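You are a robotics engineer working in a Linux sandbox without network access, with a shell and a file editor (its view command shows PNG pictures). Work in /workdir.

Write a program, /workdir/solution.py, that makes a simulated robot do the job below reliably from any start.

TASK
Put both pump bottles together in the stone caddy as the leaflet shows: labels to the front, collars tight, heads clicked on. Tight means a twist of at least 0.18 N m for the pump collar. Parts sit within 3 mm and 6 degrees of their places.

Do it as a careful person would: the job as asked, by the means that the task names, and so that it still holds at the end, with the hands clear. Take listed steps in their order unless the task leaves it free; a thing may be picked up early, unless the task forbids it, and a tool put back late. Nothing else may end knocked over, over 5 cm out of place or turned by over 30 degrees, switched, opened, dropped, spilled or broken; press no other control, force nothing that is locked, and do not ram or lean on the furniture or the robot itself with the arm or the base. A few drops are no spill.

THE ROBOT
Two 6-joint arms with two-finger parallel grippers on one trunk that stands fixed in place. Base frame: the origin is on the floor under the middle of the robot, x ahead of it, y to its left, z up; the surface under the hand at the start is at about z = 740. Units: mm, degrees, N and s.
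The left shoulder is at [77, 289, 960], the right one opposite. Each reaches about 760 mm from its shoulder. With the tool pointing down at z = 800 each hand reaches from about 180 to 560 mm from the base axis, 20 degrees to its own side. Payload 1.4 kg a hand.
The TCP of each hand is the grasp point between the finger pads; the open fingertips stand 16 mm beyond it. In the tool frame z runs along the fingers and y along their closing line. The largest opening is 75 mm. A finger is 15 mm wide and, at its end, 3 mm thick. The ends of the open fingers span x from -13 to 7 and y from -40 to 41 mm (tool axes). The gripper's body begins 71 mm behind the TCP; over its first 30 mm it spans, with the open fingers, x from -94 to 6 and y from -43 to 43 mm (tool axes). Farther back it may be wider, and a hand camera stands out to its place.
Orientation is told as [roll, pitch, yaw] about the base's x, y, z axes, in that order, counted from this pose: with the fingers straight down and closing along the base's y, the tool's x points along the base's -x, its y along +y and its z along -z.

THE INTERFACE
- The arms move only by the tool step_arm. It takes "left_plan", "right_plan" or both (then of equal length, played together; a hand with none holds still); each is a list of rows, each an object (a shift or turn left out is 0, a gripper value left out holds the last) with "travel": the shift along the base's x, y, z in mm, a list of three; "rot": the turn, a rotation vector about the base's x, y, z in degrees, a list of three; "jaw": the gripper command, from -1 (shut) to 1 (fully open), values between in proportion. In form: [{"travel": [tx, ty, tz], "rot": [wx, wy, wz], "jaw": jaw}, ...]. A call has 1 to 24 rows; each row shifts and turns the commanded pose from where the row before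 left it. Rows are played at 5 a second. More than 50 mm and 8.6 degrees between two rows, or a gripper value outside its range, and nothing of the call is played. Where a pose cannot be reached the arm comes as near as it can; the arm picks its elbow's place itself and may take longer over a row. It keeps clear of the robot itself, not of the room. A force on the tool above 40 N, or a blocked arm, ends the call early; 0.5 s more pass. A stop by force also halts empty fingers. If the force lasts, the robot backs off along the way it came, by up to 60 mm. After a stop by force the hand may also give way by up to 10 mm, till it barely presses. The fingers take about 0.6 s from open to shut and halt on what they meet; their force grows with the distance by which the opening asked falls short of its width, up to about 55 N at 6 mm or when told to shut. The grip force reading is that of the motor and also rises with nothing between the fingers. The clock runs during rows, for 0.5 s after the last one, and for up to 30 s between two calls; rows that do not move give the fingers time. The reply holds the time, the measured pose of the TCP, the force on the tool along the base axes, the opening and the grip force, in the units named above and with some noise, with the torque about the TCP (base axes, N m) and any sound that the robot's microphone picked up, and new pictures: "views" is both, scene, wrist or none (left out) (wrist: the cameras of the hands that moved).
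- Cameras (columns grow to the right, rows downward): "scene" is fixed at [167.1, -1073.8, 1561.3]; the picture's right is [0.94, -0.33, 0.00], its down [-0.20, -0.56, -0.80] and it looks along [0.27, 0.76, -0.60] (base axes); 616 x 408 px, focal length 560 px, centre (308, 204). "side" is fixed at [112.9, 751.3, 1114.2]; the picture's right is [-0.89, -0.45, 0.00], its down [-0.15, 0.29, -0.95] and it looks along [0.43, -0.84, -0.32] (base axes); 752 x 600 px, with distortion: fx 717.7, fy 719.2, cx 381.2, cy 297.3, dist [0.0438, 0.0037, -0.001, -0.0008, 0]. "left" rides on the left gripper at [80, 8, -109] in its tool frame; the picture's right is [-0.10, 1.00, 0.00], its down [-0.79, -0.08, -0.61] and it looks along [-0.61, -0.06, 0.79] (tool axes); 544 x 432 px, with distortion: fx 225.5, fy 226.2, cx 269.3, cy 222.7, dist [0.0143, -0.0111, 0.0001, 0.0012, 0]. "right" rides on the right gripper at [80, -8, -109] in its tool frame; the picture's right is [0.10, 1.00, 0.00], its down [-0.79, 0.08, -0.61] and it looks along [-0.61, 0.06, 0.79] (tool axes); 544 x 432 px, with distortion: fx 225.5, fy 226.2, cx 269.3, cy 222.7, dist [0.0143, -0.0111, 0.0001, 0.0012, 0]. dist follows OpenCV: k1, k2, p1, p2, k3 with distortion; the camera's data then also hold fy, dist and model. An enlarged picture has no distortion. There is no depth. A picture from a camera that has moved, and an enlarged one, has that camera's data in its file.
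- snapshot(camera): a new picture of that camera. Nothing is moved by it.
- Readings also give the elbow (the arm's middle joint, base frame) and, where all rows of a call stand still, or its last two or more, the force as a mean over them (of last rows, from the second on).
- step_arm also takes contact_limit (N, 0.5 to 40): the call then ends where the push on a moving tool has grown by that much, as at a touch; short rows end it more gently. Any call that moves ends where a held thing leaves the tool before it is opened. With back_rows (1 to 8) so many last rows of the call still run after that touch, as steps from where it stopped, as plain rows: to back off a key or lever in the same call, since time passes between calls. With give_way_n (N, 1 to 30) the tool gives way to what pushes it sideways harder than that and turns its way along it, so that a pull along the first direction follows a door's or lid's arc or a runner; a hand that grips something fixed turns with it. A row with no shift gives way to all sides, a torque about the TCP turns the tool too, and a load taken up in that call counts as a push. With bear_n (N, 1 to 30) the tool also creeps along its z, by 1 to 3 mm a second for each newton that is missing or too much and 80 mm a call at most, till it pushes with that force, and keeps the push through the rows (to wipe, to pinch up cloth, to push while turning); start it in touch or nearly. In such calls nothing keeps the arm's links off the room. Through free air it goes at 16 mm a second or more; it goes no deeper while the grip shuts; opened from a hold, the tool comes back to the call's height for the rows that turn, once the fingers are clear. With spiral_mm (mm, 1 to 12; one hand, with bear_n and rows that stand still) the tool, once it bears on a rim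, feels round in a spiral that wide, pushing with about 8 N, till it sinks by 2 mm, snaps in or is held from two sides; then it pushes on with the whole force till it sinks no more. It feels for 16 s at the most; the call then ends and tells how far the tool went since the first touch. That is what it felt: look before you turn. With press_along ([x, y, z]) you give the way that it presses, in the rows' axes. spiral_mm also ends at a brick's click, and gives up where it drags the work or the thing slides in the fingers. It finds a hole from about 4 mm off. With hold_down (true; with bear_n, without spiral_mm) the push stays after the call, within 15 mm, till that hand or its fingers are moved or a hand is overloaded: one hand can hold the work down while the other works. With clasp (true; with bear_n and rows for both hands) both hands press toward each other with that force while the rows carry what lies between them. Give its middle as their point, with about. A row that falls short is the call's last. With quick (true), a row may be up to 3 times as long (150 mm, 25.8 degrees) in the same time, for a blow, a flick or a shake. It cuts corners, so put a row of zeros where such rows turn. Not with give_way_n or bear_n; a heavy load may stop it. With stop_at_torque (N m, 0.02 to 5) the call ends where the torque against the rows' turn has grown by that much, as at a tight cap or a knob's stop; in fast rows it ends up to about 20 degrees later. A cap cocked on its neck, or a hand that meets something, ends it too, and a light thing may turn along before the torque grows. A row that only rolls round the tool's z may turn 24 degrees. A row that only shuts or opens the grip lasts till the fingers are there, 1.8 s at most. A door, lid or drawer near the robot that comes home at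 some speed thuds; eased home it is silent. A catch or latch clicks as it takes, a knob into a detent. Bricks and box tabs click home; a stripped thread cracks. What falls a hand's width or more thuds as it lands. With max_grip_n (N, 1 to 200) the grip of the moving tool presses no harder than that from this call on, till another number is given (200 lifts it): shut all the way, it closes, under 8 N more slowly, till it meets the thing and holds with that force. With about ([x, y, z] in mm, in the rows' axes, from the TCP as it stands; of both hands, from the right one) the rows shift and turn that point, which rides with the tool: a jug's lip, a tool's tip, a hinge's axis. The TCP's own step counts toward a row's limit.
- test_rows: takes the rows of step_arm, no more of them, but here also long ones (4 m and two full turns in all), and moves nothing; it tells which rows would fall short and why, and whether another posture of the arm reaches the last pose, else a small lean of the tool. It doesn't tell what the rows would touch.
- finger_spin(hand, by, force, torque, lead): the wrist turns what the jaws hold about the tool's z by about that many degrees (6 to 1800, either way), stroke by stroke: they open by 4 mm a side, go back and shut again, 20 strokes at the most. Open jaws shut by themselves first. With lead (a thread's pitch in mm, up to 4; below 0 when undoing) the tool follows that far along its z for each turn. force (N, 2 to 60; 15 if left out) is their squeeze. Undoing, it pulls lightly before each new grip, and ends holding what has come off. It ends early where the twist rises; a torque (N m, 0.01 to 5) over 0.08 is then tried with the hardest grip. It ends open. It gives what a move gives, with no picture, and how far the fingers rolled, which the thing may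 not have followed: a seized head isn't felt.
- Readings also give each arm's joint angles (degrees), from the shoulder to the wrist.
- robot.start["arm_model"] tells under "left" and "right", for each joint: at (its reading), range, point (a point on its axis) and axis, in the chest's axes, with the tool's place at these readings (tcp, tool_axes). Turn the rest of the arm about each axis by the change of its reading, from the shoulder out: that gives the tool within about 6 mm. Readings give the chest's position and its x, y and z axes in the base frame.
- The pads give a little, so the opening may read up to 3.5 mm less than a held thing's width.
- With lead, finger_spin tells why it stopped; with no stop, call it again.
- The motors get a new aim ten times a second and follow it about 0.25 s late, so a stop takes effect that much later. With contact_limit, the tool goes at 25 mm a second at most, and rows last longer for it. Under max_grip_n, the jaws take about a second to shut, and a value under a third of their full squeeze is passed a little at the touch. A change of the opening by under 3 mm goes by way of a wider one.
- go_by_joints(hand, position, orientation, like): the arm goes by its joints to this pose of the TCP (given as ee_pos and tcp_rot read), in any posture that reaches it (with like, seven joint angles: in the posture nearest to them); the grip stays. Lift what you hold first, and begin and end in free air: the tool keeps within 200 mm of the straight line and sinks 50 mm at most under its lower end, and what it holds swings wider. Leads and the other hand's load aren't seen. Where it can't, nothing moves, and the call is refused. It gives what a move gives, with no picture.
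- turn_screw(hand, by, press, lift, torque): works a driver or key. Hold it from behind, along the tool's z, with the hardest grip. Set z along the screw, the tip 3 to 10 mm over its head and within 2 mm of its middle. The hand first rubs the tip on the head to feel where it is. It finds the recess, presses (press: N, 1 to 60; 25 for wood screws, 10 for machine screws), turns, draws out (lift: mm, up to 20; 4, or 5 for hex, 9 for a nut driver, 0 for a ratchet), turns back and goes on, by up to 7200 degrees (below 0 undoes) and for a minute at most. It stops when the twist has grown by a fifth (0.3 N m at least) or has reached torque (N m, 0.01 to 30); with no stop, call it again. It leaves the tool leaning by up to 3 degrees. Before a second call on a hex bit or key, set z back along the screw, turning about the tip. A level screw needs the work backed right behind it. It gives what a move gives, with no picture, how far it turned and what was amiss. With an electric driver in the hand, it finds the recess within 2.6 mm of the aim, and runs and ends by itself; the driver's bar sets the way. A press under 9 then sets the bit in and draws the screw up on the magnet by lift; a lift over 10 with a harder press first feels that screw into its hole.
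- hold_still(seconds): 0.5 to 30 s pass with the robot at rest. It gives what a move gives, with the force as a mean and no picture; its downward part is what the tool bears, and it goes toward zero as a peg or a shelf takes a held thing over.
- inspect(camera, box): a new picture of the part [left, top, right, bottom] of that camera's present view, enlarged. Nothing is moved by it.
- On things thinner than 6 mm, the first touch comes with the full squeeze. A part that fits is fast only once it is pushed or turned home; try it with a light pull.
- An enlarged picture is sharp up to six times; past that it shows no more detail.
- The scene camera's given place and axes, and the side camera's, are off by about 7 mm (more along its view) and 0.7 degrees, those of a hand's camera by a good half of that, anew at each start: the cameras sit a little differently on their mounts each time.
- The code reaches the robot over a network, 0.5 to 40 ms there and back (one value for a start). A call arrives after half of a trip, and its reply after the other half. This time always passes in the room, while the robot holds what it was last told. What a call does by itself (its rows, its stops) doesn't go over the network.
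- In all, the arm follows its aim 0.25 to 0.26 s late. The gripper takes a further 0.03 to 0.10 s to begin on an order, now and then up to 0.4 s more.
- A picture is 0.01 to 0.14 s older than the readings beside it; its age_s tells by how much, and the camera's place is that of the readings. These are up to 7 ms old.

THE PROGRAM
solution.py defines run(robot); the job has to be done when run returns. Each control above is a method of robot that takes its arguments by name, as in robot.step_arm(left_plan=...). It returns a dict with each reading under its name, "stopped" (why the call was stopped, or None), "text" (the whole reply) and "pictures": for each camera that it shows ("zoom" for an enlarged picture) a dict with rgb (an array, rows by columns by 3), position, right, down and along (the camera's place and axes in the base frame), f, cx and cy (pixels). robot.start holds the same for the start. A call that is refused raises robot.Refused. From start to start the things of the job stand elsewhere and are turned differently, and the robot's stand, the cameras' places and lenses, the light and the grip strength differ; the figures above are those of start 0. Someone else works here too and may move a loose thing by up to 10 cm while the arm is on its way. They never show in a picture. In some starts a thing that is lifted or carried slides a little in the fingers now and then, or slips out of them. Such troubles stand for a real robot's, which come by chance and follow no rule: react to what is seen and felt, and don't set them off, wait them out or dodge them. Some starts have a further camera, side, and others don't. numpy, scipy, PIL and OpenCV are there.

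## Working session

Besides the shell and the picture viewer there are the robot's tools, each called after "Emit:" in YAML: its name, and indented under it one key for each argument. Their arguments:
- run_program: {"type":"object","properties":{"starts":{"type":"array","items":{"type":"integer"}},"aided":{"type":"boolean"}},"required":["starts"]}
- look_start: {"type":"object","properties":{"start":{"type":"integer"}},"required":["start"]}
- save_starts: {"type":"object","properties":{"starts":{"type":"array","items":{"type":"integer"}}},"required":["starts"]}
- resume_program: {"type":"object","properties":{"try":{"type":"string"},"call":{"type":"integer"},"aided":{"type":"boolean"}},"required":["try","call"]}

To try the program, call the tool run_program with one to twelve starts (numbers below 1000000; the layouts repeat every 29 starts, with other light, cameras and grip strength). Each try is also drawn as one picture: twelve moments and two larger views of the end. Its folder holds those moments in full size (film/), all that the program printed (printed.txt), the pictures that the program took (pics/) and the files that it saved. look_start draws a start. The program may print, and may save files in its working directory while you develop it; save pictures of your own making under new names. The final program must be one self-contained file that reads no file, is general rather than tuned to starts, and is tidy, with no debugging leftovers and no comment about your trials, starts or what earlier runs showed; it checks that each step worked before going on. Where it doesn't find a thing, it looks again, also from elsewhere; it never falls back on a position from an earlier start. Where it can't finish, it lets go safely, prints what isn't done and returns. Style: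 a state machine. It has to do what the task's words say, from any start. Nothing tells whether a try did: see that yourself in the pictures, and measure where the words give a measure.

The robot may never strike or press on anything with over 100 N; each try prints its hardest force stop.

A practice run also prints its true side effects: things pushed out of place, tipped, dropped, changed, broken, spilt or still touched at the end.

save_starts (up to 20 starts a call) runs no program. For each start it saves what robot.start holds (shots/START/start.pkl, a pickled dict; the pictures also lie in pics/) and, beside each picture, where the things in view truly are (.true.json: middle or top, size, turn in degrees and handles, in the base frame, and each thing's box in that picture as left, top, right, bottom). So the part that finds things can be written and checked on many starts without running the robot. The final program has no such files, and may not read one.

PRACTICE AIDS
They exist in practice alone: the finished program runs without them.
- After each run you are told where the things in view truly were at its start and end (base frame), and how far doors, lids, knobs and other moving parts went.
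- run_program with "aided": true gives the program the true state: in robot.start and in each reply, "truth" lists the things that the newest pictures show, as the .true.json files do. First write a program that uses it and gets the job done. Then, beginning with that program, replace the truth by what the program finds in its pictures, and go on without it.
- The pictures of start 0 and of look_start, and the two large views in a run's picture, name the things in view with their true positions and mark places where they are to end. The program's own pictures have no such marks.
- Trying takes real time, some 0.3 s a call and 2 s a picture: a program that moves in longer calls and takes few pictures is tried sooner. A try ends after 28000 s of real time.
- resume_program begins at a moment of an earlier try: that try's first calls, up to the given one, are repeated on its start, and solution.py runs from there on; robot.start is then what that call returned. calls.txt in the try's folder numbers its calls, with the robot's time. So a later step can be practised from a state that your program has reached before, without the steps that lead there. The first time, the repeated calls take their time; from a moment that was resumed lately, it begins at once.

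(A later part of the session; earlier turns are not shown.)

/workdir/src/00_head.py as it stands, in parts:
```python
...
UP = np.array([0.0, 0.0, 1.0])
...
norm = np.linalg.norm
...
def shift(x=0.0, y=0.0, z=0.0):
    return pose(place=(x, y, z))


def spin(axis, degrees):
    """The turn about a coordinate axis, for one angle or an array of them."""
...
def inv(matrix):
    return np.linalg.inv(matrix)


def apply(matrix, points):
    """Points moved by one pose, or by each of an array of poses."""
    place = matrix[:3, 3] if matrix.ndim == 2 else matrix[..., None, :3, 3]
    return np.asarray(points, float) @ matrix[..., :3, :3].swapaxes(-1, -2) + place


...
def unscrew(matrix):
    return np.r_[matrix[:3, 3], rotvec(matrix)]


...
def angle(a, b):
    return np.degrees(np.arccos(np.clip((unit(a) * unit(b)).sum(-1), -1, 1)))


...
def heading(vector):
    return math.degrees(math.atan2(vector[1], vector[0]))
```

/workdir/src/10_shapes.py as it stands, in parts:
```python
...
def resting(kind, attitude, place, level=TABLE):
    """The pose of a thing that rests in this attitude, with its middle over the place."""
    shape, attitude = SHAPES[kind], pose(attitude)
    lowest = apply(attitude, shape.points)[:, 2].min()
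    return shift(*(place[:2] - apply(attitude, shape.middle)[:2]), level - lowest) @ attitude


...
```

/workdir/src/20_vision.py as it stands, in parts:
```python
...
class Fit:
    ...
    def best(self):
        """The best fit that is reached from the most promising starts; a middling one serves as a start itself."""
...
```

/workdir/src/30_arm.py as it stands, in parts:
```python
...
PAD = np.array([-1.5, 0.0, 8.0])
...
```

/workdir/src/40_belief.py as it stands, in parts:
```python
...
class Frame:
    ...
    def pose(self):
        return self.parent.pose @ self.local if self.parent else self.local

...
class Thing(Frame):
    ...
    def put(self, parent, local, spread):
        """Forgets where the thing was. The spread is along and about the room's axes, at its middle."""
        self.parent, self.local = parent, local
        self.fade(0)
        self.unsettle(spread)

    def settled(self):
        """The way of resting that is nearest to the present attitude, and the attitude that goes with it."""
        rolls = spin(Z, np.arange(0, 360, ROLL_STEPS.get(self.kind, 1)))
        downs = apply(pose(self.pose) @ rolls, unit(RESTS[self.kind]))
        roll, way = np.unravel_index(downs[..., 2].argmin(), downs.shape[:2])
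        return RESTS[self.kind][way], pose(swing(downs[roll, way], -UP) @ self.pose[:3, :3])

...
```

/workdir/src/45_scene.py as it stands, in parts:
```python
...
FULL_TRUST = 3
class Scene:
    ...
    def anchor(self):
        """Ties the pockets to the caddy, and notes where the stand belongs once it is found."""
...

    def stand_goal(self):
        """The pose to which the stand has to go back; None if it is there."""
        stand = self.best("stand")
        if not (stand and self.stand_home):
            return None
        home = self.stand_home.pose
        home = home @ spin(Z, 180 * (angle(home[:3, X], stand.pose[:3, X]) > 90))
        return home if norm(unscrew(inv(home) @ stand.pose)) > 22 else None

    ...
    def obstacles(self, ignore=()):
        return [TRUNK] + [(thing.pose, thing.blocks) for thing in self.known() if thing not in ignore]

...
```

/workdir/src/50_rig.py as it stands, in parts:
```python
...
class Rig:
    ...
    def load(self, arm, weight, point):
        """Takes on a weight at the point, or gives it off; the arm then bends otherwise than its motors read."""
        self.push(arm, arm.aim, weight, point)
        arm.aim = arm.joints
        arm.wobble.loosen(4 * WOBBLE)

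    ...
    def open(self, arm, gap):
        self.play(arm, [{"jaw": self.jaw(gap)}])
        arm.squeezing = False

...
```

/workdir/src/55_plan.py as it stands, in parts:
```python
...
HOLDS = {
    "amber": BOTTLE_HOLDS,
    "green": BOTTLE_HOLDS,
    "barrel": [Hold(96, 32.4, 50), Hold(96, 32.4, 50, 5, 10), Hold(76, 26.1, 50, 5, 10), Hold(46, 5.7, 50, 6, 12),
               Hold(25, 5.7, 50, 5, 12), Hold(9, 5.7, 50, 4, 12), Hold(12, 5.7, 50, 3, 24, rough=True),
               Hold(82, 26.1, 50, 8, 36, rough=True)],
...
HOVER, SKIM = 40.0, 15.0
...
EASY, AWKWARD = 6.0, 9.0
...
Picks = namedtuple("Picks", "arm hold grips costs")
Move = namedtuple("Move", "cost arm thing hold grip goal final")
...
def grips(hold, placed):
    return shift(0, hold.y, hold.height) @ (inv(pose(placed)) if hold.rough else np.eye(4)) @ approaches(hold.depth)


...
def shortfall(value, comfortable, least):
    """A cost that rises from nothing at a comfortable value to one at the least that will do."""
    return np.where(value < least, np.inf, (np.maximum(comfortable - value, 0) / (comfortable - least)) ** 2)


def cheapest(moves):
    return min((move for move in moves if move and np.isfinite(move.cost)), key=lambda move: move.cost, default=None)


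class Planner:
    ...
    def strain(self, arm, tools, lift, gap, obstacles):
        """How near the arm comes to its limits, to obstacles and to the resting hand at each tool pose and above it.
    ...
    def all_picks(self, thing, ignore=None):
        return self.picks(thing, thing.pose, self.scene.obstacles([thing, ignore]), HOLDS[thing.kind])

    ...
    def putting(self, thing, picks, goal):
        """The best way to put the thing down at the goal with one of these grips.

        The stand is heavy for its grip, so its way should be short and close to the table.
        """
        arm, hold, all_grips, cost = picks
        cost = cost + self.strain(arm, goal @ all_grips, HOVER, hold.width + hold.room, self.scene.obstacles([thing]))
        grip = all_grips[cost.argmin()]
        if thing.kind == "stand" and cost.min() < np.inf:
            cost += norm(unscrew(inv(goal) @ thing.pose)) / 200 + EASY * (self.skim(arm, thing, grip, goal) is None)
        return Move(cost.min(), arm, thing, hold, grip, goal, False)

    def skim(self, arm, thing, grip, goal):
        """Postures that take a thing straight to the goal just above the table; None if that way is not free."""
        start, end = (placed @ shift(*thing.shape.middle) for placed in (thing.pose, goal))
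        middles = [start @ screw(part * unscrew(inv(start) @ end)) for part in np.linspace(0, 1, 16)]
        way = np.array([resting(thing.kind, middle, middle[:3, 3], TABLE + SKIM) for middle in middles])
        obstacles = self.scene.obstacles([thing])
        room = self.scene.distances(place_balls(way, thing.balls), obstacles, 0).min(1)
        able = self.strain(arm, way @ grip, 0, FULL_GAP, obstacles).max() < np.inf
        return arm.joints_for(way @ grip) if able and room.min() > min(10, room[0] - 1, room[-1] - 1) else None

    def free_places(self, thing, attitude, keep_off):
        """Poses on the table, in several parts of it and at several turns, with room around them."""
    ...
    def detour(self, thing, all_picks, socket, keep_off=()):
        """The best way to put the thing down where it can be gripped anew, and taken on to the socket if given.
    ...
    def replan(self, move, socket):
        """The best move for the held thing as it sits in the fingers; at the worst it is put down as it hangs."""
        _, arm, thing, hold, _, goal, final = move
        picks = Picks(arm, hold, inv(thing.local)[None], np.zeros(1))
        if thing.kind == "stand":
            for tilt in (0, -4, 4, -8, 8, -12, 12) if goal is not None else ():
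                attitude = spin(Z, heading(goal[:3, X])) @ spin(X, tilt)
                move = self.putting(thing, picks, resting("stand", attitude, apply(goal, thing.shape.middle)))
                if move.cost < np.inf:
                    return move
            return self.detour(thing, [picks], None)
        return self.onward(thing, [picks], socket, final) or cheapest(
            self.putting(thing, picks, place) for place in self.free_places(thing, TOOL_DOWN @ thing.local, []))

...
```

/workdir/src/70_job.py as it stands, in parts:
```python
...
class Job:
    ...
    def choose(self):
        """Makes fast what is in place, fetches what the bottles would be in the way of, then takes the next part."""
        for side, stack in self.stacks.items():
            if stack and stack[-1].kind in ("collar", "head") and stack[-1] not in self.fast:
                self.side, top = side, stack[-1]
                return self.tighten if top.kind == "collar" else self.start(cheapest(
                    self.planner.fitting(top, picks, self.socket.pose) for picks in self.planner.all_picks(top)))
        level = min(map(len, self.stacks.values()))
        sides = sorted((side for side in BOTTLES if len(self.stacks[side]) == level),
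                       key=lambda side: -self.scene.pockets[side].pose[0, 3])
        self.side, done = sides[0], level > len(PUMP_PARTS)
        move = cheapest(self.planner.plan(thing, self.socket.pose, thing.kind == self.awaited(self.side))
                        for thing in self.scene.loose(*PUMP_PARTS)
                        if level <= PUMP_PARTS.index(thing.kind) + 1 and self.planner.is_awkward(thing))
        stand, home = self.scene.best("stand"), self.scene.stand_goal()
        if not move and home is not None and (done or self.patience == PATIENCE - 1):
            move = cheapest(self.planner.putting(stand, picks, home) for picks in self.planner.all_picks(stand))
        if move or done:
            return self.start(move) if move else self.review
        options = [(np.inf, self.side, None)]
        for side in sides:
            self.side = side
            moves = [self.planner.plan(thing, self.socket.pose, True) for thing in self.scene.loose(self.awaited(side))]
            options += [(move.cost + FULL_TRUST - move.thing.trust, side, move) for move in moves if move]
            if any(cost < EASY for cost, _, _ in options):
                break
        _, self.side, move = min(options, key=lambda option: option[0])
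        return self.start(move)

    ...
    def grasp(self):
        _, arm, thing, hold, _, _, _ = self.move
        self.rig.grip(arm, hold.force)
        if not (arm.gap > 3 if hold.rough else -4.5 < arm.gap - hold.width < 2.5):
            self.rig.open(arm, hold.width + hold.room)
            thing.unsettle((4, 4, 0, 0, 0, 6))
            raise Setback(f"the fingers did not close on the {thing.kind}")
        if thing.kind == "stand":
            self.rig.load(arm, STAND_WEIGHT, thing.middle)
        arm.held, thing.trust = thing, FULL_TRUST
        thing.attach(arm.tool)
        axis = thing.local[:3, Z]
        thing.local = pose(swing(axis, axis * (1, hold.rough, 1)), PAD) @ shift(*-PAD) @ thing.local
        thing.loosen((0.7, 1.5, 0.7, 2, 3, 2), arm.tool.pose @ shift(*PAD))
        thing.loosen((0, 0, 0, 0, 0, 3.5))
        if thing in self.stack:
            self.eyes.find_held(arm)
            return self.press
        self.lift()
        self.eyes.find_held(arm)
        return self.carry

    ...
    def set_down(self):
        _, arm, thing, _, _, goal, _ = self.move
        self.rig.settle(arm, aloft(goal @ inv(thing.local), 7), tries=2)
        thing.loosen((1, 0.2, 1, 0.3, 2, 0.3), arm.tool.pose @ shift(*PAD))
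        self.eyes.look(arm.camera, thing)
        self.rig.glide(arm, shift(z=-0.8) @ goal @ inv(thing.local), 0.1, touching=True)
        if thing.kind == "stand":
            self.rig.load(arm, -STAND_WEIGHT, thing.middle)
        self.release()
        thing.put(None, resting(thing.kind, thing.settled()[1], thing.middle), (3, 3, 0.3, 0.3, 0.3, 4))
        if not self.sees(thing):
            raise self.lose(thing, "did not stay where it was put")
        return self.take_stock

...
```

```bash
cd /workdir && export OMP_NUM_THREADS=1 OPENBLAS_NUM_THREADS=1 && grep -h "MOVE stand" runs/03[14789]*/log.txt runs/040*/log.txt -H | cut -c1-190; cat > tmp/s.py <<'E'
from dev.lib import *
from dev.ld import *
import glob,time
f=sorted(glob.glob('runs/038_start134/st/*_choose.pkl'),key=lambda g:int(g.split('/')[-1].split('_')[0]))[-1]
j=load(f[5:]);st=j.scene.best('stand')
print(f,st.middle,heading(st.pose[:3,0]),j.scene.stand_home.pose[:3,3])
for yaw in (179,181):
  st.local=resting('stand',spin(Z,yaw),np.array([496,-313.]))
  home=j.scene.stand_goal()
  for h in (home,home@spin(Z,180)):
    for p in j.planner.all_picks(st):
        c=j.planner.strain(p.arm,h@p.grips,HOVER,p.hold.width+p.hold.room,j.scene.obstacles([st]))
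        print(yaw,round(heading(h[:3,0])),p.arm.name,p.costs.round(1),c.round(1),j.planner.putting(st,p,h).cost)
E
python -m tmp.s
```

```text
runs/031_start35/log.txt:[67 t35 c29] MOVE stand amber right hold 0 cost 17.7 final False lean 30.0 from [ 618. -317.  778.] to [ 421. -319.] pick [-2. 53. 67. 29. -2. -2.]
runs/031_start35/log.txt:[80 t52 c29] MOVE stand amber right hold 0 cost 0.0 final False lean 15.4 from [ 632. -317.  816.] to [ 421. -319.] pick [-2. 51. 60. 38. -3. -3.]
runs/031_start35/log.txt:[145 t119 c36] MOVE stand green right hold 0 cost 0.15 final False lean 30.0 from [ 424. -319.  778.] to [ 616. -316.] pick [ -4.  15. 129.   4.  -4.  -4.]
runs/031_start35/log.txt:[161 t134 c37] MOVE stand green right hold 0 cost 0.15 final False lean 30.0 from [ 622. -317.  819.] to [ 616. -316.] pick [-3. 44. 75. 23. -3. -3.]
runs/031_start44/log.txt:[59 t35 c27] MOVE stand green right hold 0 cost 18.22 final False lean 42.0 from [ 675. -419.  778.] to [ 552. -559.] pick [-13.  62.  56.  21. -10. -10.]
runs/031_start44/log.txt:[135 t114 c35] MOVE stand amber right hold 0 cost 3.87 final False lean 42.0 from [ 554. -558.  778.] to [ 676. -419.] pick [-33.  47.  82.  14. -23. -26.]
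runs/031_start47/log.txt:[63 t37 c30] MOVE stand amber right hold 0 cost 12.85 final False lean 36.0 from [ 672. -270.  778.] to [ 435. -310.] pick [ 4. 65. 48. 33.  2. -0.]
runs/031_start47/log.txt:[184 t167 c46] MOVE stand green right hold 0 cost 3.82 final False lean 42.0 from [ 432. -309.  778.] to [ 673. -273.] pick [  0.  16. 138. -13.   0.  -3.]
runs/034_start102/log.txt:[61 t38 c30] MOVE stand green right hold 0 cost 18.33 final False lean 42.0 from [ 677. -411.  778.] to [ 554. -552.] pick [-13.  62.  55.  22. -10.  -9.]
runs/034_start102/log.txt:[75 t55 c30] MOVE stand green right hold 0 cost 1.0 final False lean 31.16 from [ 686. -411.  795.] to [ 554. -552.] pick [-13.  60.  53.  26. -10. -10.]
runs/034_start102/log.txt:[77 t59 c30] MOVE stand green right hold 0 cost 1.0 final False lean 31.16 from [ 563. -552.  799.] to [ 554. -552.] pick [-32.  46.  76.  23. -22. -25.]
runs/034_start102/log.txt:[77 t59 c30] MOVE stand green right hold 0 cost 1.86 final False lean 23.51 from [ 563. -552.  799.] to [ 554. -552.] pick [-31.  52.  62.  38. -17. -26.]
runs/034_start102/log.txt:[138 t125 c42] MOVE stand amber right hold 0 cost 4.85 final False lean 42.0 from [ 554. -554.  778.] to [ 678. -410.] pick [-33.  47.  82.  15. -23. -26.]
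runs/034_start105/log.txt:[65 t39 c31] MOVE stand amber right hold 0 cost 13.32 final False lean 36.0 from [ 675. -270.  778.] to [ 637. -471.] pick [ 4. 64. 48. 34.  2.  0.]
runs/034_start105/log.txt:[80 t58 c31] MOVE stand amber right hold 0 cost 2.0 final False lean 20.61 from [ 689. -271.  797.] to [ 644. -475.] pick [ 3. 67. 37. 43.  2. -1.]
runs/034_start105/log.txt:[148 t133 c40] MOVE stand green right hold 0 cost 4.8 final False lean 42.0 from [ 635. -469.  778.] to [ 677. -270.] pick [-14.  56.  66.  20.  11.   9.]
runs/034_start105/log.txt:[208 t192 c45] MOVE stand amber right hold 0 cost 4.53 final False lean 42.0 from [ 651. -420.  778.] to [ 676. -270.] pick [-9. 57. 64. 21. 12. 10.]
runs/034_start56/log.txt:[63 t39 c35] MOVE stand amber right hold 0 cost 10.78 final False lean 24.0 from [ 573. -216.  778.] to [ 446. -293.] pick [ 9. 49. 72. 35.  3.  9.]
runs/034_start56/log.txt:[156 t154 c47] MOVE stand green right hold 0 cost 0.75 final False lean 24.0 from [ 445. -296.  778.] to [ 573. -218.] pick [  1.  22. 118.  17.  -1.   1.]
runs/034_start59/log.txt:[61 t35 c29] MOVE stand green right hold 0 cost 15.15 final False lean 30.0 from [ 617. -414.  778.] to [ 468. -403.] pick [-12.  56.  61.  31.  -5. -15.]
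runs/034_start59/log.txt:[147 t134 c36] MOVE stand amber right hold 0 cost 0.92 final False lean 30.0 from [ 467. -404.  778.] to [ 616. -412.] pick [-16.  25. 115.  10.  -7. -19.]
runs/034_start64/log.txt:[70 t42 c35] MOVE stand amber right hold 0 cost 17.39 final False lean 30.0 from [ 620. -321.  778.] to [ 464. -322.] pick [-2. 52. 67. 30. -2. -1.]
runs/034_start64/log.txt:[146 t128 c44] MOVE stand green right hold 0 cost 0.95 final False lean 30.0 from [ 462. -322.  778.] to [ 618. -319.] pick [ -8.  23. 116.  14. -19. -33.]
runs/034_start64/log.txt:[161 t142 c44] MOVE stand green right hold 0 cost 1.22 final False lean 19.38 from [ 468. -319.  797.] to [ 621. -319.] pick [ -8.  21. 115.  19. -19. -33.]
runs/034_start65/log.txt:[84 t64 c35] MOVE stand green right hold 0 cost 14.16 final False lean 30.0 from [ 623. -361.  778.] to [ 454. -444.] pick [-8. 54. 64. 30. -5. -7.]
runs/034_start65/log.txt:[182 t176 c45] MOVE stand amber right hold 0 cost 1.12 final False lean 30.0 from [ 454. -443.  778.] to [ 621. -361.] pick [-16.  27. 111.  17.  20.  39.]
runs/034_start65/log.txt:[197 t189 c45] MOVE stand amber right hold 0 cost 4.37 final False lean 20.62 from [ 460. -448.  795.] to [ 621. -361.] pick [-16.  25. 109.  21.  20.  39.]
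runs/034_start68/log.txt:[75 t42 c35] MOVE stand amber right hold 0 cost 10.66 final False lean 30.0 from [ 621. -220.  778.] to [ 595. -413.] pick [10. 57. 60. 34.  5.  6.]
runs/034_start68/log.txt:[89 t62 c35] MOVE stand amber right hold 0 cost 10.66 final False lean 30.0 from [ 603. -413.  795.] to [ 595. -413.] pick [-13.  42.  89.   9.  -7. -11.]
runs/034_start68/log.txt:[89 t62 c35] MOVE stand amber right hold 0 cost 0.63 final False lean 18.36 from [ 603. -413.  795.] to [ 597. -413.] pick [-12.  50.  68.  33.  -6. -13.]
runs/034_start68/log.txt:[155 t133 c44] MOVE stand green right hold 0 cost 1.18 final False lean 30.0 from [ 595. -413.  778.] to [ 619. -220.] pick [-12.  51.  70.  30.  -6. -14.]
runs/034_start73/log.txt:[61 t37 c29] MOVE stand green right hold 0 cost 17.94 final False lean 42.0 from [ 675. -419.  778.] to [ 554. -558.] pick [-13.  62.  57.  22. -10.  -9.]
runs/034_start73/log.txt:[163 t138 c45] MOVE stand amber right hold 0 cost 4.84 final False lean 42.0 from [ 554. -556.  778.] to [ 675. -418.] pick [-32.  47.  81.  15. -22. -26.]
runs/034_start76/log.txt:[65 t38 c32] MOVE stand amber right hold 0 cost 12.97 final False lean 36.0 from [ 671. -258.  778.] to [ 633. -459.] pick [ 4. 65. 48. 33.  3.  1.]
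runs/034_start76/log.txt:[163 t148 c42] MOVE stand green right hold 0 cost 4.83 final False lean 42.0 from [ 632. -458.  778.] to [ 673. -257.] pick [-14.  56.  67.  19.  11.   9.]
runs/034_start88/log.txt:[63 t36 c29] MOVE stand green right hold 0 cost 15.18 final False lean 30.0 from [ 620. -415.  778.] to [ 470. -404.] pick [-12.  57.  60.  32.  -5. -16.]
runs/034_start88/log.txt:[76 t53 c30] MOVE stand green right hold 0 cost 0.81 final False lean 22.32 from [ 626. -415.  797.] to [ 470. -404.] pick [-12.  54.  59.  35.  -4. -16.]
runs/034_start88/log.txt:[141 t121 c36] MOVE stand amber right hold 0 cost 0.94 final False lean 30.0 from [ 470. -405.  778.] to [ 620. -415.] pick [-15.  25. 115.  10.  -6. -19.]
runs/034_start88/log.txt:[155 t135 c36] MOVE stand amber right hold 0 cost 1.13 final False lean 22.37 from [ 476. -406.  796.] to [ 622. -415.] pick [-15.  23. 113.  13.  -6. -19.]
runs/034_start93/log.txt:[64 t36 c31] MOVE stand amber right hold 0 cost 17.79 final False lean 30.0 from [ 621. -314.  778.] to [ 483. -357.] pick [-2. 53. 66. 30. -2. -2.]
runs/034_start93/log.txt:[164 t156 c45] MOVE stand green right hold 0 cost 0.88 final False lean 30.0 from [ 482. -358.  778.] to [ 618. -315.] pick [ -6.  27. 112.  12.  10.  21.]
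runs/034_start94/log.txt:[89 t67 c41] MOVE stand green right hold 0 cost 14.14 final False lean 30.0 from [ 626. -365.  778.] to [ 459. -449.] pick [-8. 53. 65. 30. -5. -7.]
runs/034_start94/log.txt:[104 t89 c42] MOVE stand green right hold 0 cost 1.05 final False lean 19.57 from [ 635. -365.  796.] to [ 459. -449.] pick [-8. 52. 63. 33. -5. -7.]
runs/034_start94/log.txt:[184 t184 c53] MOVE stand amber right hold 0 cost 1.11 final False lean 30.0 from [ 461. -448.  778.] to [ 624. -367.] pick [-16.  27. 110.  18.  19.  40.]
runs/034_start94/log.txt:[197 t196 c53] MOVE stand amber right hold 0 cost 1.41 final False lean 19.93 from [ 466. -453.  795.] to [ 627. -367.] pick [-16.  26. 108.  22.  19.  40.]
runs/037_start117/log.txt:[66 t39 c34] MOVE stand green right hold 0 cost 15.42 final False lean 30.0 from [ 623. -415.  778.] to [ 494. -344.] pick [-12.  57.  59.  33.  -5. -16.]
runs/037_start117/log.txt:[149 t126 c42] MOVE stand amber right hold 0 cost 0.91 final False lean 30.0 from [ 495. -344.  778.] to [ 622. -415.] pick [ -2.  28. 110.  14.  15.  19.]
runs/037_start122/log.txt:[63 t41 c34] MOVE stand amber right hold 0 cost 17.87 final False lean 30.0 from [ 622. -307.  778.] to [ 462. -331.] pick [-2. 54. 66. 30. -2. -2.]
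runs/037_start122/log.txt:[78 t59 c34] MOVE stand amber right hold 0 cost 0.89 final False lean 23.22 from [ 629. -307.  797.] to [ 462. -331.] pick [-2. 52. 63. 33. -3. -2.]
runs/037_start122/log.txt:[144 t127 c42] MOVE stand green right hold 0 cost 0.97 final False lean 30.0 from [ 460. -329.  778.] to [ 620. -308.] pick [ -3.  22. 119.  11.  11.  24.]
runs/037_start123/log.txt:[86 t69 c45] MOVE stand green right hold 0 cost 14.07 final False lean 30.0 from [ 623. -363.  778.] to [ 455. -445.] pick [-7. 54. 65. 30. -4. -7.]
runs/037_start123/log.txt:[101 t91 c45] MOVE stand green right hold 0 cost 1.02 final False lean 23.2 from [ 626. -364.  796.] to [ 455. -445.] pick [-8. 52. 64. 33. -5. -8.]
runs/037_start123/log.txt:[184 t183 c56] MOVE stand amber right hold 0 cost 1.12 final False lean 30.0 from [ 456. -444.  778.] to [ 621. -364.] pick [-16.  27. 110.  18.  20.  39.]
runs/037_start126/log.txt:[75 t44 c40] MOVE stand amber right hold 0 cost 10.59 final False lean 30.0 from [ 623. -228.  778.] to [ 596. -420.] pick [ 9. 57. 61. 32.  5.  5.]
runs/037_start126/log.txt:[165 t143 c49] MOVE stand green right hold 0 cost 1.15 final False lean 30.0 from [ 596. -420.  778.] to [ 622. -228.] pick [-12.  51.  71.  29.  -6. -14.]
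runs/037_start126/log.txt:[179 t159 c49] MOVE stand green right hold 0 cost 1.64 final False lean 21.34 from [ 601. -418.  795.] to [ 625. -228.] pick [-12.  49.  69.  32.  -6. -13.]
runs/038_start131/log.txt:[62 t35 c29] MOVE stand green right hold 0 cost 18.45 final False lean 42.0 from [ 676. -423.  778.] to [ 553. -563.] pick [-13.  62.  56.  22. -10.  -9.]
runs/038_start131/log.txt:[147 t122 c38] MOVE stand amber right hold 0 cost 4.85 final False lean 42.0 from [ 554. -562.  778.] to [ 677. -421.] pick [-33.  47.  82.  15. -23. -26.]
runs/038_start134/log.txt:[65 t38 c30] MOVE stand amber right hold 0 cost 13.54 final False lean 36.0 from [ 674. -265.  778.] to [ 636. -465.] pick [ 4. 65. 48. 34.  3.  0.]
runs/038_start134/log.txt:[145 t128 c42] MOVE stand green right hold 0 cost 4.83 final False lean 42.0 from [ 636. -464.  778.] to [ 673. -267.] pick [-13.  58.  64.  20.  11.   9.]
runs/038_start134/log.txt:[160 t155 c42] MOVE stand green right hold 0 cost 4.83 final False lean 42.0 from [ 681. -271.  795.] to [ 673. -267.] pick [ 4. 53. 76.  2.  4. -1.]
runs/038_start134/log.txt:[160 t155 c42] MOVE stand green right hold 0 cost 2.95 final False lean 31.94 from [ 681. -271.  795.] to [ 676. -266.] pick [ 3. 59. 57. 24.  3. -0.]
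runs/039_start143/log.txt:[64 t39 c37] MOVE stand amber right hold 0 cost 10.83 final False lean 24.0 from [ 578. -221.  778.] to [ 450. -298.] pick [ 9. 50. 71. 36.  3.  9.]
runs/039_start143/log.txt:[162 t157 c48] MOVE stand green right hold 0 cost 0.74 final False lean 24.0 from [ 450. -300.  778.] to [ 576. -223.] pick [  1.  23. 116.  18.  -1.   1.]
runs/039_start144/log.txt:[59 t33 c25] MOVE stand green right hold 0 cost 11.26 final False lean 24.0 from [ 570. -371.  778.] to [ 437. -299.] pick [-8. 49. 74. 34. -4. -8.]
runs/039_start144/log.txt:[133 t114 c32] MOVE stand amber right hold 0 cost 0.79 final False lean 24.0 from [ 435. -297.  778.] to [ 571. -371.] pick [ -1.  22. 117.  21. -13. -30.]
runs/039_start144/log.txt:[200 t170 c38] MOVE stand green right hold 0 cost 0.63 final False lean 24.0 from [ 464. -310.  778.] to [ 571. -370.] pick [ -3.  28. 109.  23. -12. -27.]
runs/039_start146/log.txt:[67 t33 c26] MOVE stand green right hold 0 cost 15.38 final False lean 30.0 from [ 623. -414.  778.] to [ 494. -343.] pick [-12.  58.  59.  33.  -5. -15.]
runs/039_start146/log.txt:[79 t50 c27] MOVE stand green right hold 0 cost 0.8 final False lean 22.87 from [ 628. -414.  796.] to [ 494. -343.] pick [-12.  55.  58.  36.  -5. -16.]
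runs/039_start146/log.txt:[144 t116 c33] MOVE stand amber right hold 0 cost 0.94 final False lean 30.0 from [ 494. -343.  778.] to [ 622. -415.] pick [ -2.  28. 110.  14.  15.  20.]
runs/039_start160/log.txt:[68 t38 c29] MOVE stand green right hold 0 cost 18.61 final False lean 42.0 from [ 678. -419.  778.] to [ 555. -559.] pick [-13.  63.  55.  22. -10.  -9.]
runs/039_start160/log.txt:[149 t122 c37] MOVE stand amber right hold 0 cost 4.82 final False lean 42.0 from [ 556. -558.  778.] to [ 678. -420.] pick [-32.  47.  82.  14. -23. -26.]
runs/040_start151/log.txt:[64 t40 c35] MOVE stand amber right hold 0 cost 17.56 final False lean 30.0 from [ 618. -317.  778.] to [ 478. -361.] pick [-2. 53. 68. 28. -3. -2.]
runs/040_start151/log.txt:[77 t55 c35] MOVE stand amber right hold 0 cost 0.8 final False lean 21.32 from [ 623. -318.  794.] to [ 478. -361.] pick [-3. 51. 65. 32. -3. -2.]
runs/040_start151/log.txt:[141 t121 c44] MOVE stand green right hold 0 cost 0.89 final False lean 30.0 from [ 479. -360.  778.] to [ 617. -316.] pick [ -6.  26. 113.  11.  10.  21.]
runs/040_start151/log.txt:[154 t135 c44] MOVE stand green right hold 0 cost 7.59 final False lean 22.05 from [ 485. -363.  796.] to [ 617. -316.] pick [ -6.  24. 111.  15.  10.  21.]
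runs/040_start152/log.txt:[83 t68 c40] MOVE stand green right hold 0 cost 14.18 final False lean 30.0 from [ 620. -366.  778.] to [ 452. -449.] pick [-8. 54. 64. 30. -5. -7.]
runs/040_start152/log.txt:[98 t87 c40] MOVE stand green right hold 0 cost 1.03 final False lean 23.08 from [ 624. -365.  795.] to [ 452. -449.] pick [-8. 52. 63. 33. -5. -7.]
runs/040_start152/log.txt:[185 t187 c54] MOVE stand amber right hold 0 cost 1.12 final False lean 30.0 from [ 453. -449.  778.] to [ 619. -367.] pick [-16.  27. 110.  18.  19.  39.]
runs/040_start152/log.txt:[197 t199 c55] MOVE stand amber right hold 0 cost 1.63 final False lean 19.28 from [ 457. -453.  795.] to [ 622. -367.] pick [-16.  25. 109.  22.  19.  39.]
runs/040_start155/log.txt:[69 t45 c39] MOVE stand amber right hold 0 cost 10.69 final False lean 30.0 from [ 622. -219.  778.] to [ 596. -411.] pick [ 9. 57. 61. 34.  5.  6.]
runs/040_start155/log.txt:[148 t136 c51] MOVE stand green right hold 0 cost 1.18 final False lean 30.0 from [ 597. -412.  778.] to [ 623. -216.] pick [-13.  51.  70.  29.  -6. -14.]
runs/038_start134/st/734_choose.pkl [ 671.6  -267.11  777.88] 90.22624112036873 [ 672.76 -264.89  739.83]
179 90 right [1.9 4.8 9.5 7.3 3.7 1.3 0.1 0.  0.1 0.3] [inf inf inf inf inf inf inf inf inf inf] inf
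179 -90 right [1.9 4.8 9.5 7.3 3.7 1.3 0.1 0.  0.1 0.3] [2.7 0.1 0.  inf inf inf inf inf inf inf] 5.607889173507542
181 -90 right [0.1 0.  0.  0.2 1.6 4.3 8.6 7.3 3.7 1.3] [inf inf inf inf 2.7 0.1 0.  inf inf inf] 5.308492230474867
181 90 right [0.1 0.  0.  0.2 1.6 4.3 8.6 7.3 3.7 1.3] [inf inf inf inf inf inf inf inf inf inf] inf
```

```bash
cd /workdir && cat > tmp/s.py <<'E'
import json,glob,numpy as np,cv2
calls={int(l.split()[0]):l.split() for l in open('runs/041_start2019/calls.txt')}
tiles=[]
for f in sorted(glob.glob('runs/041_start2019/pics/*.json')):
    n=int(f.split('/')[-1][:3])
    if n in calls and 228<float(calls[n][1])<300:
        d=json.load(open(f));print(f.split('/')[-1],calls[n][1:],np.round(d['position']),np.round(d['along'],2))
        if d['position'][1]<-150:
            im=cv2.resize(cv2.imread(f[:-4]+'png'),(320,254));cv2.putText(im,f'{n} {calls[n][1]}s',(2,16),0,0.55,(0,255,255),1);tiles.append(im)
while len(tiles)%4: tiles.append(0*tiles[0])
cv2.imwrite('tmp/b.png',np.vstack([np.hstack(tiles[i:i+4]) for i in range(0,min(len(tiles),8),4)]))
print([' '.join(c) for c in calls.values() if 236<float(c[1])<290])
E
python -m tmp.s
```

```text
220_zoom.json ['230.9', 's', 'step_arm'] [ 376. 1156. 1312.] [ 0.14 -0.92 -0.37]
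221_zoom.json ['230.9', 's', 'inspect'] [516. 130. 842.] [ 0.59 -0.72  0.36]
229_zoom.json ['236.2', 's', 'step_arm'] [ 376. 1156. 1312.] [ 0.14 -0.92 -0.37]
230_zoom.json ['237.7', 's', 'step_arm'] [521. 133. 835.] [ 0.55 -0.73  0.41]
239_zoom.json ['251.2', 's', 'inspect'] [520. 131. 851.] [ 0.55 -0.72  0.42]
240_zoom.json ['252.4', 's', 'step_arm'] [ 412.  562. 1619.] [ 0.15 -0.57 -0.81]
241_zoom.json ['253.5', 's', 'step_arm'] [ 376. 1156. 1312.] [ 0.14 -0.92 -0.37]
242_zoom.json ['254.4', 's', 'step_arm'] [520. 132. 851.] [ 0.55 -0.72  0.42]
243_zoom.json ['255.8', 's', 'step_arm'] [ 376. 1156. 1312.] [ 0.14 -0.92 -0.37]
247_zoom.json ['262.2', 's', 'inspect'] [ 515. -410.  902.] [ 0.86 -0.39 -0.33]
249_zoom.json ['264.4', 's', 'step_arm'] [ 516. -412.  890.] [ 0.86 -0.39 -0.32]
254_zoom.json ['268.6', 's', 'step_arm'] [ 514. -413.  863.] [ 0.87 -0.39 -0.31]
260_zoom.json ['275.3', 's', 'step_arm'] [ 515. -411.  881.] [ 0.86 -0.39 -0.32]
263_zoom.json ['276.2', 's', 'inspect'] [ 410. -200.  947.] [ 0.49 -0.7  -0.53]
266_zoom.json ['278.0', 's', 'step_arm'] [ 412. -202.  917.] [ 0.46 -0.66 -0.59]
272_zoom.json ['285.2', 's', 'inspect'] [ 410. -204.  949.] [ 0.45 -0.64 -0.62]
275_zoom.json ['292.4', 's', 'step_arm'] [553. 345. 893.] [ 0.75 -0.66  0.03]
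278_zoom.json ['292.9', 's', 'inspect'] [554. 342. 853.] [ 0.75 -0.66  0.04]
['229 236.2 s step_arm', '230 237.7 s step_arm', '231 239.2 s step_arm', '232 240.8 s step_arm', '233 240.8 s inspect', '234 246.8 s step_arm', '235 249.0 s step_arm', '236 249.0 s inspect', '237 250.4 s step_arm', '238 251.2 s step_arm', '239 251.2 s inspect', '240 252.4 s step_arm', '241 253.5 s step_arm', '242 254.4 s step_arm', '243 255.8 s step_arm', '244 255.8 s inspect', '245 259.4 s step_arm', '246 262.2 s step_arm', '247 262.2 s inspect', '248 263.2 s step_arm', '249 264.4 s step_arm', '250 264.4 s inspect', '251 265.1 s step_arm', '252 265.9 s step_arm', '253 267.3 s step_arm', '254 268.6 s step_arm', '255 268.6 s inspect', '256 273.5 s step_arm', '257 273.6 s inspect', '258 274.4 s step_arm', '259 274.4 s inspect', '260 275.3 s step_arm', '261 276.0 s step_arm', '262 276.0 s inspect', '263 276.2 s inspect', '264 276.3 s inspect', '265 277.3 s step_arm', '266 278.0 s step_arm', '267 280.9 s step_arm', '268 283.9 s step_arm', '269 284.8 s step_arm', '270 284.8 s inspect', '271 285.0 s inspect', '272 285.2 s inspect', '273 286.0 s step_arm']
```

View /workdir/tmp/b.png

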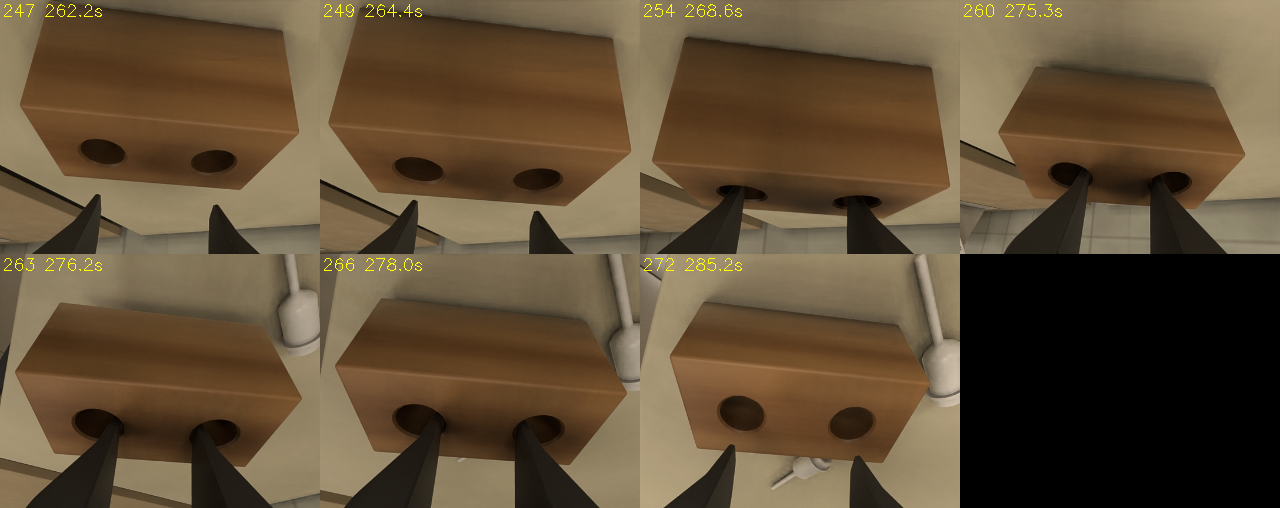

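```bash
cd /workdir && export OMP_NUM_THREADS=1 OPENBLAS_NUM_THREADS=1 && cat > tmp/e.py <<'E'
from dev.sub import *
sub('src/55_plan.py','''        The stand is heavy for its grip, so its way should be short and close to the table.
        """
        arm, hold, all_grips, cost = picks
''','''        The stand is heavy for its grip, so its way should be short and close to the table. Its two ends look
        alike, so it is never turned far enough for them to be mixed up.
        """
        arm, hold, all_grips, cost = picks
''','''            cost += norm(unscrew(inv(goal) @ thing.pose)) / 200 + EASY * (self.skim(arm, thing, grip, goal) is None)
        return Move(cost.min(), arm, thing, hold, grip, goal, False)
''','''            cost += norm(unscrew(inv(goal) @ thing.pose)) / 200 + EASY * (self.skim(arm, thing, grip, goal) is None)
            cost += 4 * shortfall(90 - self.scene.stand_turn(goal), 55, 20)
        return Move(cost.min(), arm, thing, hold, grip, goal, False)

    def rocking(self, stand, all_picks, goal):
        """The best way to put the stand at the goal; where need be it is set on an edge, to rock onto its foot."""
        moves = []
        for tilt in range(-20, 21, 4):
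            attitude = spin(Z, heading(goal[:3, X])) @ spin(X, tilt)
            placed = resting("stand", attitude, goal[:3, 3] + apply(attitude, stand.shape.middle))
            moves += [self.putting(stand, picks._replace(costs=picks.costs + abs(tilt) / 2), placed)
                      for picks in all_picks]
        return cheapest(moves)
''','''            for tilt in (0, -4, 4, -8, 8, -12, 12) if goal is not None else ():
                attitude = spin(Z, heading(goal[:3, X])) @ spin(X, tilt)
                move = self.putting(thing, picks, resting("stand", attitude, apply(goal, thing.shape.middle)))
                if move.cost < np.inf:
                    return move
            return self.detour(thing, [picks], None)
''','''            return (goal is not None and self.rocking(thing, [picks], goal)) or self.detour(thing, [picks], None)
''')
sub('src/45_scene.py','''    def stand_goal(self):
''','''    def stand_turn(self, placed):
        """How far the long axis of the stand, in this pose, is turned from the way it belongs."""
        turn = angle(placed[:3, X], (self.stand_home or self.best("stand")).pose[:3, X])
        return min(turn, 180 - turn)

    def stand_goal(self):
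''')
sub('src/70_job.py','''            move = cheapest(self.planner.putting(stand, picks, home) for picks in self.planner.all_picks(stand))
''','''            move = self.planner.rocking(stand, self.planner.all_picks(stand), home)
''')
E
python -m tmp.e; cat > tmp/s.py <<'E'
from dev.lib import *
from dev.ld import *
import glob,time
def last(r):
    return load(sorted(glob.glob(f'runs/{r}/st/*_choose.pkl'),key=lambda g:int(g.split('/')[-1].split('_')[0]))[-1][5:])
def lean(g): return round(float(np.degrees(np.arctan2(-g[Z, X], -g[Z, Z]))))
for r in ('038_start134','038_start131'):
    j=last(r);st=j.scene.best('stand');print(r,j.scene.stand_home.pose[:3,3].round())
    for x,y in ((496,-313),(420,-300),(380,-300),(636,-465),(554,-558),(440,-540),(330,0),(380,300),(460,380)):
        out=[]
        for yaw in (15,30,60,90,120,150,165):
            st.local=resting('stand',spin(Z,yaw),np.array([x,y*1.]))
            t=time.time();m=j.planner.rocking(st,j.planner.all_picks(st),j.scene.stand_goal())
            out.append(f'{m.cost:4.1f} l{lean(m.grip):2d} t{angle(m.goal[:3,2],UP):2.0f}' if m else '   none     ')
        print((x,y),' | '.join(out),round(time.time()-t,2))
    a=j.scene.arms[1];h=HOLDS['stand'][0]
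    st.local=resting('stand',spin(Z,60),np.array([636,-465.]));home=j.scene.stand_goal()
    p=[p for p in j.planner.all_picks(st) if p.arm is a][0];g0=p.grips[p.costs.argmin()]
    for L in (10,15,20,25,30,35):
        g=g0@shift(*PAD)@spin(Y,lean(g0)-L)@shift(*-PAD)
        m=j.planner.rocking(st,[Picks(a,h,g[None],np.zeros(1))],home)
        print(' held lean',lean(g),m and (round(m.cost,1),angle(m.goal[:3,2],UP).round()))
E
python -m tmp.s
```

```text
038_start134 [ 673. -265.  740.]
(496, -313)  4.5 l36 t 4 |  4.5 l36 t 4 |  4.4 l36 t 4 |  4.4 l36 t 4 |  4.4 l36 t 4 |  4.5 l36 t 4 |  4.5 l36 t 4 0.05
(420, -300)  4.8 l36 t 4 |  4.8 l36 t 4 |  4.8 l36 t 4 |  4.8 l36 t 4 |  4.8 l36 t 4 |  4.8 l36 t 4 |  4.8 l36 t 4 0.05
(380, -300)  5.0 l36 t 4 |  5.0 l36 t 4 |  5.0 l36 t 4 |  5.0 l36 t 4 |  5.0 l36 t 4 |  5.0 l36 t 4 |  5.0 l36 t 4 0.05
(636, -465)    none      |  8.7 l48 t 0 |  4.8 l42 t 0 |  4.8 l42 t 0 |  8.1 l42 t 0 |    none      |    none      0.0
(554, -558)  5.4 l42 t 0 |  5.1 l36 t 4 |  5.1 l36 t 4 |  5.1 l36 t 4 |  5.7 l42 t 0 |    none      |    none      0.0
(440, -540)  5.3 l36 t 4 |  5.3 l36 t 4 |  5.3 l36 t 4 |  5.3 l36 t 4 |  5.3 l36 t 4 | 10.6 l18 t16 |    none      0.01
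(330, 0)    none      |    none      | 11.7 l36 t 4 | 11.9 l36 t 4 | 11.7 l36 t 4 | 11.7 l36 t 4 | 11.7 l36 t 4 0.06
(380, 300)    none      |    none      |    none      |    none      |    none      |    none      |    none      0.01
(460, 380)    none      |    none      |    none      |    none      |    none      |    none      |    none      0.01
 held lean 10 None
 held lean 15 (np.float64(17.3), np.float64(20.0))
 held lean 20 (np.float64(15.3), np.float64(16.0))
 held lean 25 (np.float64(13.3), np.float64(12.0))
 held lean 30 (np.float64(11.3), np.float64(8.0))
 held lean 35 (np.float64(3.3), np.float64(4.0))
038_start131 [ 676. -420.  740.]
(496, -313)  4.7 l36 t 4 | 10.7 l36 t 4 |  4.7 l36 t 4 | 10.7 l36 t 4 | 10.7 l36 t 4 | 10.7 l36 t 4 |  4.7 l36 t 4 0.05
(420, -300) 11.1 l36 t 4 | 11.1 l36 t 4 | 11.1 l36 t 4 | 11.0 l36 t 4 | 11.1 l36 t 4 |  5.1 l36 t 4 |  5.1 l36 t 4 0.05
(380, -300)  5.3 l36 t 4 |  5.3 l36 t 4 |  5.2 l36 t 4 |  5.2 l36 t 4 |  5.2 l36 t 4 |  5.3 l36 t 4 |  5.3 l36 t 4 0.05
(636, -465)    none      |  4.9 l42 t 0 |  4.1 l36 t 4 |  4.1 l36 t 4 |  5.1 l42 t 0 |    none      |    none      0.0
(554, -558)  4.6 l36 t 4 |  4.6 l36 t 4 |  4.6 l36 t 4 |  4.5 l36 t 4 |  4.9 l42 t 0 |    none      |    none      0.0
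(440, -540)  5.0 l36 t 4 |  5.0 l36 t 4 |  5.0 l36 t 4 |  5.0 l36 t 4 |  5.0 l36 t 4 | 13.8 l12 t20 |    none      0.01
(330, 0)    none      |    none      | 12.4 l36 t 4 | 12.5 l36 t 4 | 12.4 l36 t 4 | 12.4 l36 t 4 | 12.4 l36 t 4 0.06
(380, 300)    none      |    none      |    none      |    none      |    none      |    none      |    none      0.01
(460, 380)    none      |    none      |    none      |    none      |    none      |    none      |    none      0.01
 held lean 10 None
 held lean 15 (np.float64(16.8), np.float64(20.0))
 held lean 20 (np.float64(14.8), np.float64(16.0))
 held lean 25 (np.float64(12.8), np.float64(12.0))
 held lean 30 (np.float64(4.8), np.float64(8.0))
 held lean 35 (np.float64(2.8), np.float64(4.0))
```

```bash
cd /workdir && export OMP_NUM_THREADS=1 OPENBLAS_NUM_THREADS=1 && cat > tmp/e.py <<'E'
from dev.sub import *
sub('src/55_plan.py','''    def skim(self, arm, thing, grip, goal):
''','''    def homeward(self, stand, home, urgent):
        """The best way to put the stand back; if there is none and it is urgent, to a place from which there is."""
        all_picks, obstacles = self.all_picks(stand), self.scene.obstacles([stand])
        stops = (place for place in self.free_places(stand, stand.pose, [])
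                 if self.rocking(stand, self.picks(stand, place, obstacles, HOLDS["stand"]), home))
        direct = self.rocking(stand, all_picks, home)
        if direct or not urgent:
            return direct
        return cheapest(self.putting(stand, picks, place) for place in stops for picks in all_picks)

    def skim(self, arm, thing, grip, goal):
''')
sub('src/70_job.py','''        stand, home = self.scene.best("stand"), self.scene.stand_goal()
''','''        home = self.scene.stand_goal()
''','''            move = self.planner.rocking(stand, self.planner.all_picks(stand), home)
''','''            move = self.planner.homeward(self.scene.best("stand"), home, done)
''','''        thing.put(None, resting(thing.kind, thing.settled()[1], thing.middle), (3, 3, 0.3, 0.3, 0.3, 4))
''','''        place = thing.pose[:3, 3] if thing.kind == "stand" else thing.middle
        thing.put(None, resting(thing.kind, thing.settled()[1], place), (3, 3, 0.3, 0.3, 0.3, 4))
''','''        arm.held, thing.trust = thing, FULL_TRUST
''','''        arm.held, thing.trust = thing, FULL_TRUST
        self.scene.anchor()
''')
E
python -m tmp.e; cat > tmp/s.py <<'E'
from dev.lib import *
from dev.ld import *
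import glob,time
def last(r):
    return load(sorted(glob.glob(f'runs/{r}/st/*_choose.pkl'),key=lambda g:int(g.split('/')[-1].split('_')[0]))[-1][5:])
def lean(g): return round(float(np.degrees(np.arctan2(-g[Z, X], -g[Z, Z]))))
j=last('038_start134');st=j.scene.best('stand')
for x,y,yaw in ((380,300,90),(330,0,20),(554,-558,150),(636,-465,60)):
    st.local=resting('stand',spin(Z,yaw),np.array([x,y*1.]))
    t=time.time();s=j.choose();m=j.move
    print((x,y,yaw),s.__name__,round(time.time()-t,1),*([m.arm.name,round(m.cost,1),m.goal[:3,3].round(),round(heading(m.goal[:3,0]))] if s.__name__=='approach' else []))
E
python -m tmp.s | grep -v MOVE; cat dev/trace.py | head -70; cat dev/wrap.py | tail -40
```

```text
(380, 300, 90) approach 3.3 left 1.5 [456.  15. 740.] 90
(330, 0, 20) approach 2.4 left 0.7 [456.  15. 740.] 80
(554, -558, 150) review 2.1
(636, -465, 60) approach 0.0 right 4.8 [ 673. -265.  740.] 90
def _traced(name):
    f=getattr(Job,name)
    def g(self,*a):
        if name!='take_stock': log('==',name)
        if name in('choose','insert','tighten','recover','press','grasp'): _os.makedirs('st',exist_ok=True);dump_state(self,f'st/{DEV.calls}_{name}.pkl')
        try: r=f(self,*a)
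        except Exception as e: log('SETBACK',name,str(e)[:200]);raise
        if r and r.__name__ in('approach',) or name=='carry' and r.__name__=='carry':
            m=self.move
            if m.goal is not None: log('MOVE',m.thing.kind,self.side,m.arm.name,'hold',HOLDS[m.thing.kind].index(m.hold),'cost',m.cost,'final',m.final,'lean',angle(m.grip[:3,2],-UP)*np.sign(-m.grip[2,0]),'from',m.thing.middle.round(),'to',m.goal[:2,3].round(),'pick',m.arm.joints_for(m.thing.pose@m.grip).round())
        if name in('confirm','tighten'): t=self.stacks[self.side][-1];log('SEAT',t.kind,unscrew(t.local),'tilt',angle(t.local[:3,2],UP),t in self.fast)
        if name in('survey','search','recover') and not self.views: log('KNOWN',dict(self.scene.missing()),*[f'{t.kind[:3]}{t.middle[:2].astype(int)}t{t.trust}'+('?' if len(t.fronts)>1 else '') for t in self.scene.known() if not t.parent])
        return r
    g.__name__=name;setattr(Job,name,g)
for _n in 'begin take_stock peer survey search choose approach grasp carry set_down insert press confirm tighten recover review finish'.split(): _traced(_n)
_guesses=Finder.guesses
def _g(self,picture,wide,tone,blob,*a):
    r=_guesses(self,picture,wide,tone,blob,*a);log('  blob',wide.camera.name,tone,wide.on_level(np.argwhere(blob).mean(0)[::-1],750)[:2].round(),blob.sum(),[(x.kind,int(x.value),int(angle(x.placed[:3,2],UP))) for x in r]);return r
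Finder.guesses=_g
_sight=Eyes.sight
def _s(self,picture,thing):
    r=_sight(self,picture,thing)
    if r and thing.kind in BOTTLES and thing.parent in self.scene.pockets.values():
        v=[Finder.is_lettered(self,picture,thing,t) for t in (0,90,180,270)]
        if v!=[None]*4: log('  LETTERS',thing.kind,picture.camera.name,str(v),'WRONG' if v[0] is False or any(v[1:]) else '')
    return r
Eyes.sight=_s
def run(robot):
    import traceback
    job=Job(Spy(robot))
    try: job.run()
    except Exception: log(traceback.format_exc());print(traceback.format_exc()[-300:])
    print(f'[{DEV.calls} t{DEV.t:.0f} c{_time.process_time():.0f}]',*[round(float(x),2) if isinstance(x,(float,np.floating)) else x for x in a],file=DEV.f,flush=True)
KIND={'stone caddy':'caddy','hand wash bottle':'amber','dish soap bottle':'green','pump barrel':'barrel','pump spring':'spring','pump piston':'piston','pump collar':'collar','pump head':'head','pump stand':'stand'}
class Spy:
    def __init__(s,robot): s._r=robot;s.start=robot.start;s.Refused=robot.Refused;DEV.truth=robot.start.get('truth') or []
    def __getattr__(s,name):
        def call(**kw):
            r=getattr(s._r,name)(**kw);DEV.calls+=1;DEV.t=r.get('time',DEV.t);DEV.last=r
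            if r.get('pictures'): DEV.truth=r.get('truth') or []
            if name=='step_arm':
                h='left' if 'left_plan' in kw else 'right';rows=kw[h+'_plan']
                extra=[l for l in r['text'].splitlines() if not l.startswith(('left_','right_','time','chest'))]
                log('   ',h,len(rows),'rows',np.sum([x.get('travel',[0,0,0]) for x in rows],0),{k:v for k,v in kw.items() if 'plan' not in k} or '','->',np.array(r[h+'_ee_pos']),'F',np.array(r[h+'_contact_force']),'T',r[h+'_ft_torque'],'gap',r[h+'_finger_gap'],r[h+'_grasp_force'],'STOP '+str(r['stopped']) if r['stopped'] else '',' | '.join(extra)[:400])
            return r
        return call
def true_of(thing):
    c=[t for t in DEV.truth if KIND.get(t['name'])==thing.kind]
    return min(c,key=lambda t:norm(t['centre']-thing.middle)) if c else None
def centre_of(thing):
    p=apply(thing.pose,thing.shape.points);return thing.middle
def tell(thing):
    t=true_of(thing);T=thing.pose
    return f"{thing.kind} at {thing.middle} tilt {angle(T[:3,2],UP):.1f} yaw {heading(T[:3,0]):.1f}"+(f" TRUE d={thing.middle-t['centre']} tilt {t.get('tilt')} yaw {t['yaw']}" if t else '')
def overlay(picture,fit,label,coil=False):
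    im=(fit.picture.smooth.clip(0,255).astype(np.uint8) if coil else picture.rgb)[...,::-1].copy()
    t=fit.trace;found=getattr(fit,'found',None)
    if found is None or len(found)!=len(t.pixels): found=np.zeros(len(t.pixels),bool)
    for x,o,f in zip(t.pixels,t.outer,found): cv2.circle(im,tuple(int(v) for v in np.round(x)),1,((0,255,0) if o else (255,255,0)) if f else ((0,0,255) if o else (255,0,255)),-1)
    cv2.putText(im,label,(3,18),0,.6,(0,255,255),2);return im
_fit=Eyes.fit
def _devfit(self,picture,frame,shape,hidden):
    fit=_fit(self,picture,frame,shape,hidden);DEV.n+=1;kind=getattr(frame,'kind','fingers')
    label=f'{DEV.n} {picture.camera.name} {kind} m{fit.match:.2f} s{fit.share:.2f} x{fit.surprise:.0f}'
    if DEV.pics: log('  fit',label,'step',fit.step,f'scale {fit.scale:.1f}');cv2.imwrite(f'ov/{DEV.n:03d}.jpg',overlay(picture,fit,label),[1,88])
    ab=fit.absorb
    def absorb():
        ab()
        if kind!='fingers': log('      ',tell(frame))
    fit.absorb=absorb
    return fit
Eyes.fit=_devfit
```

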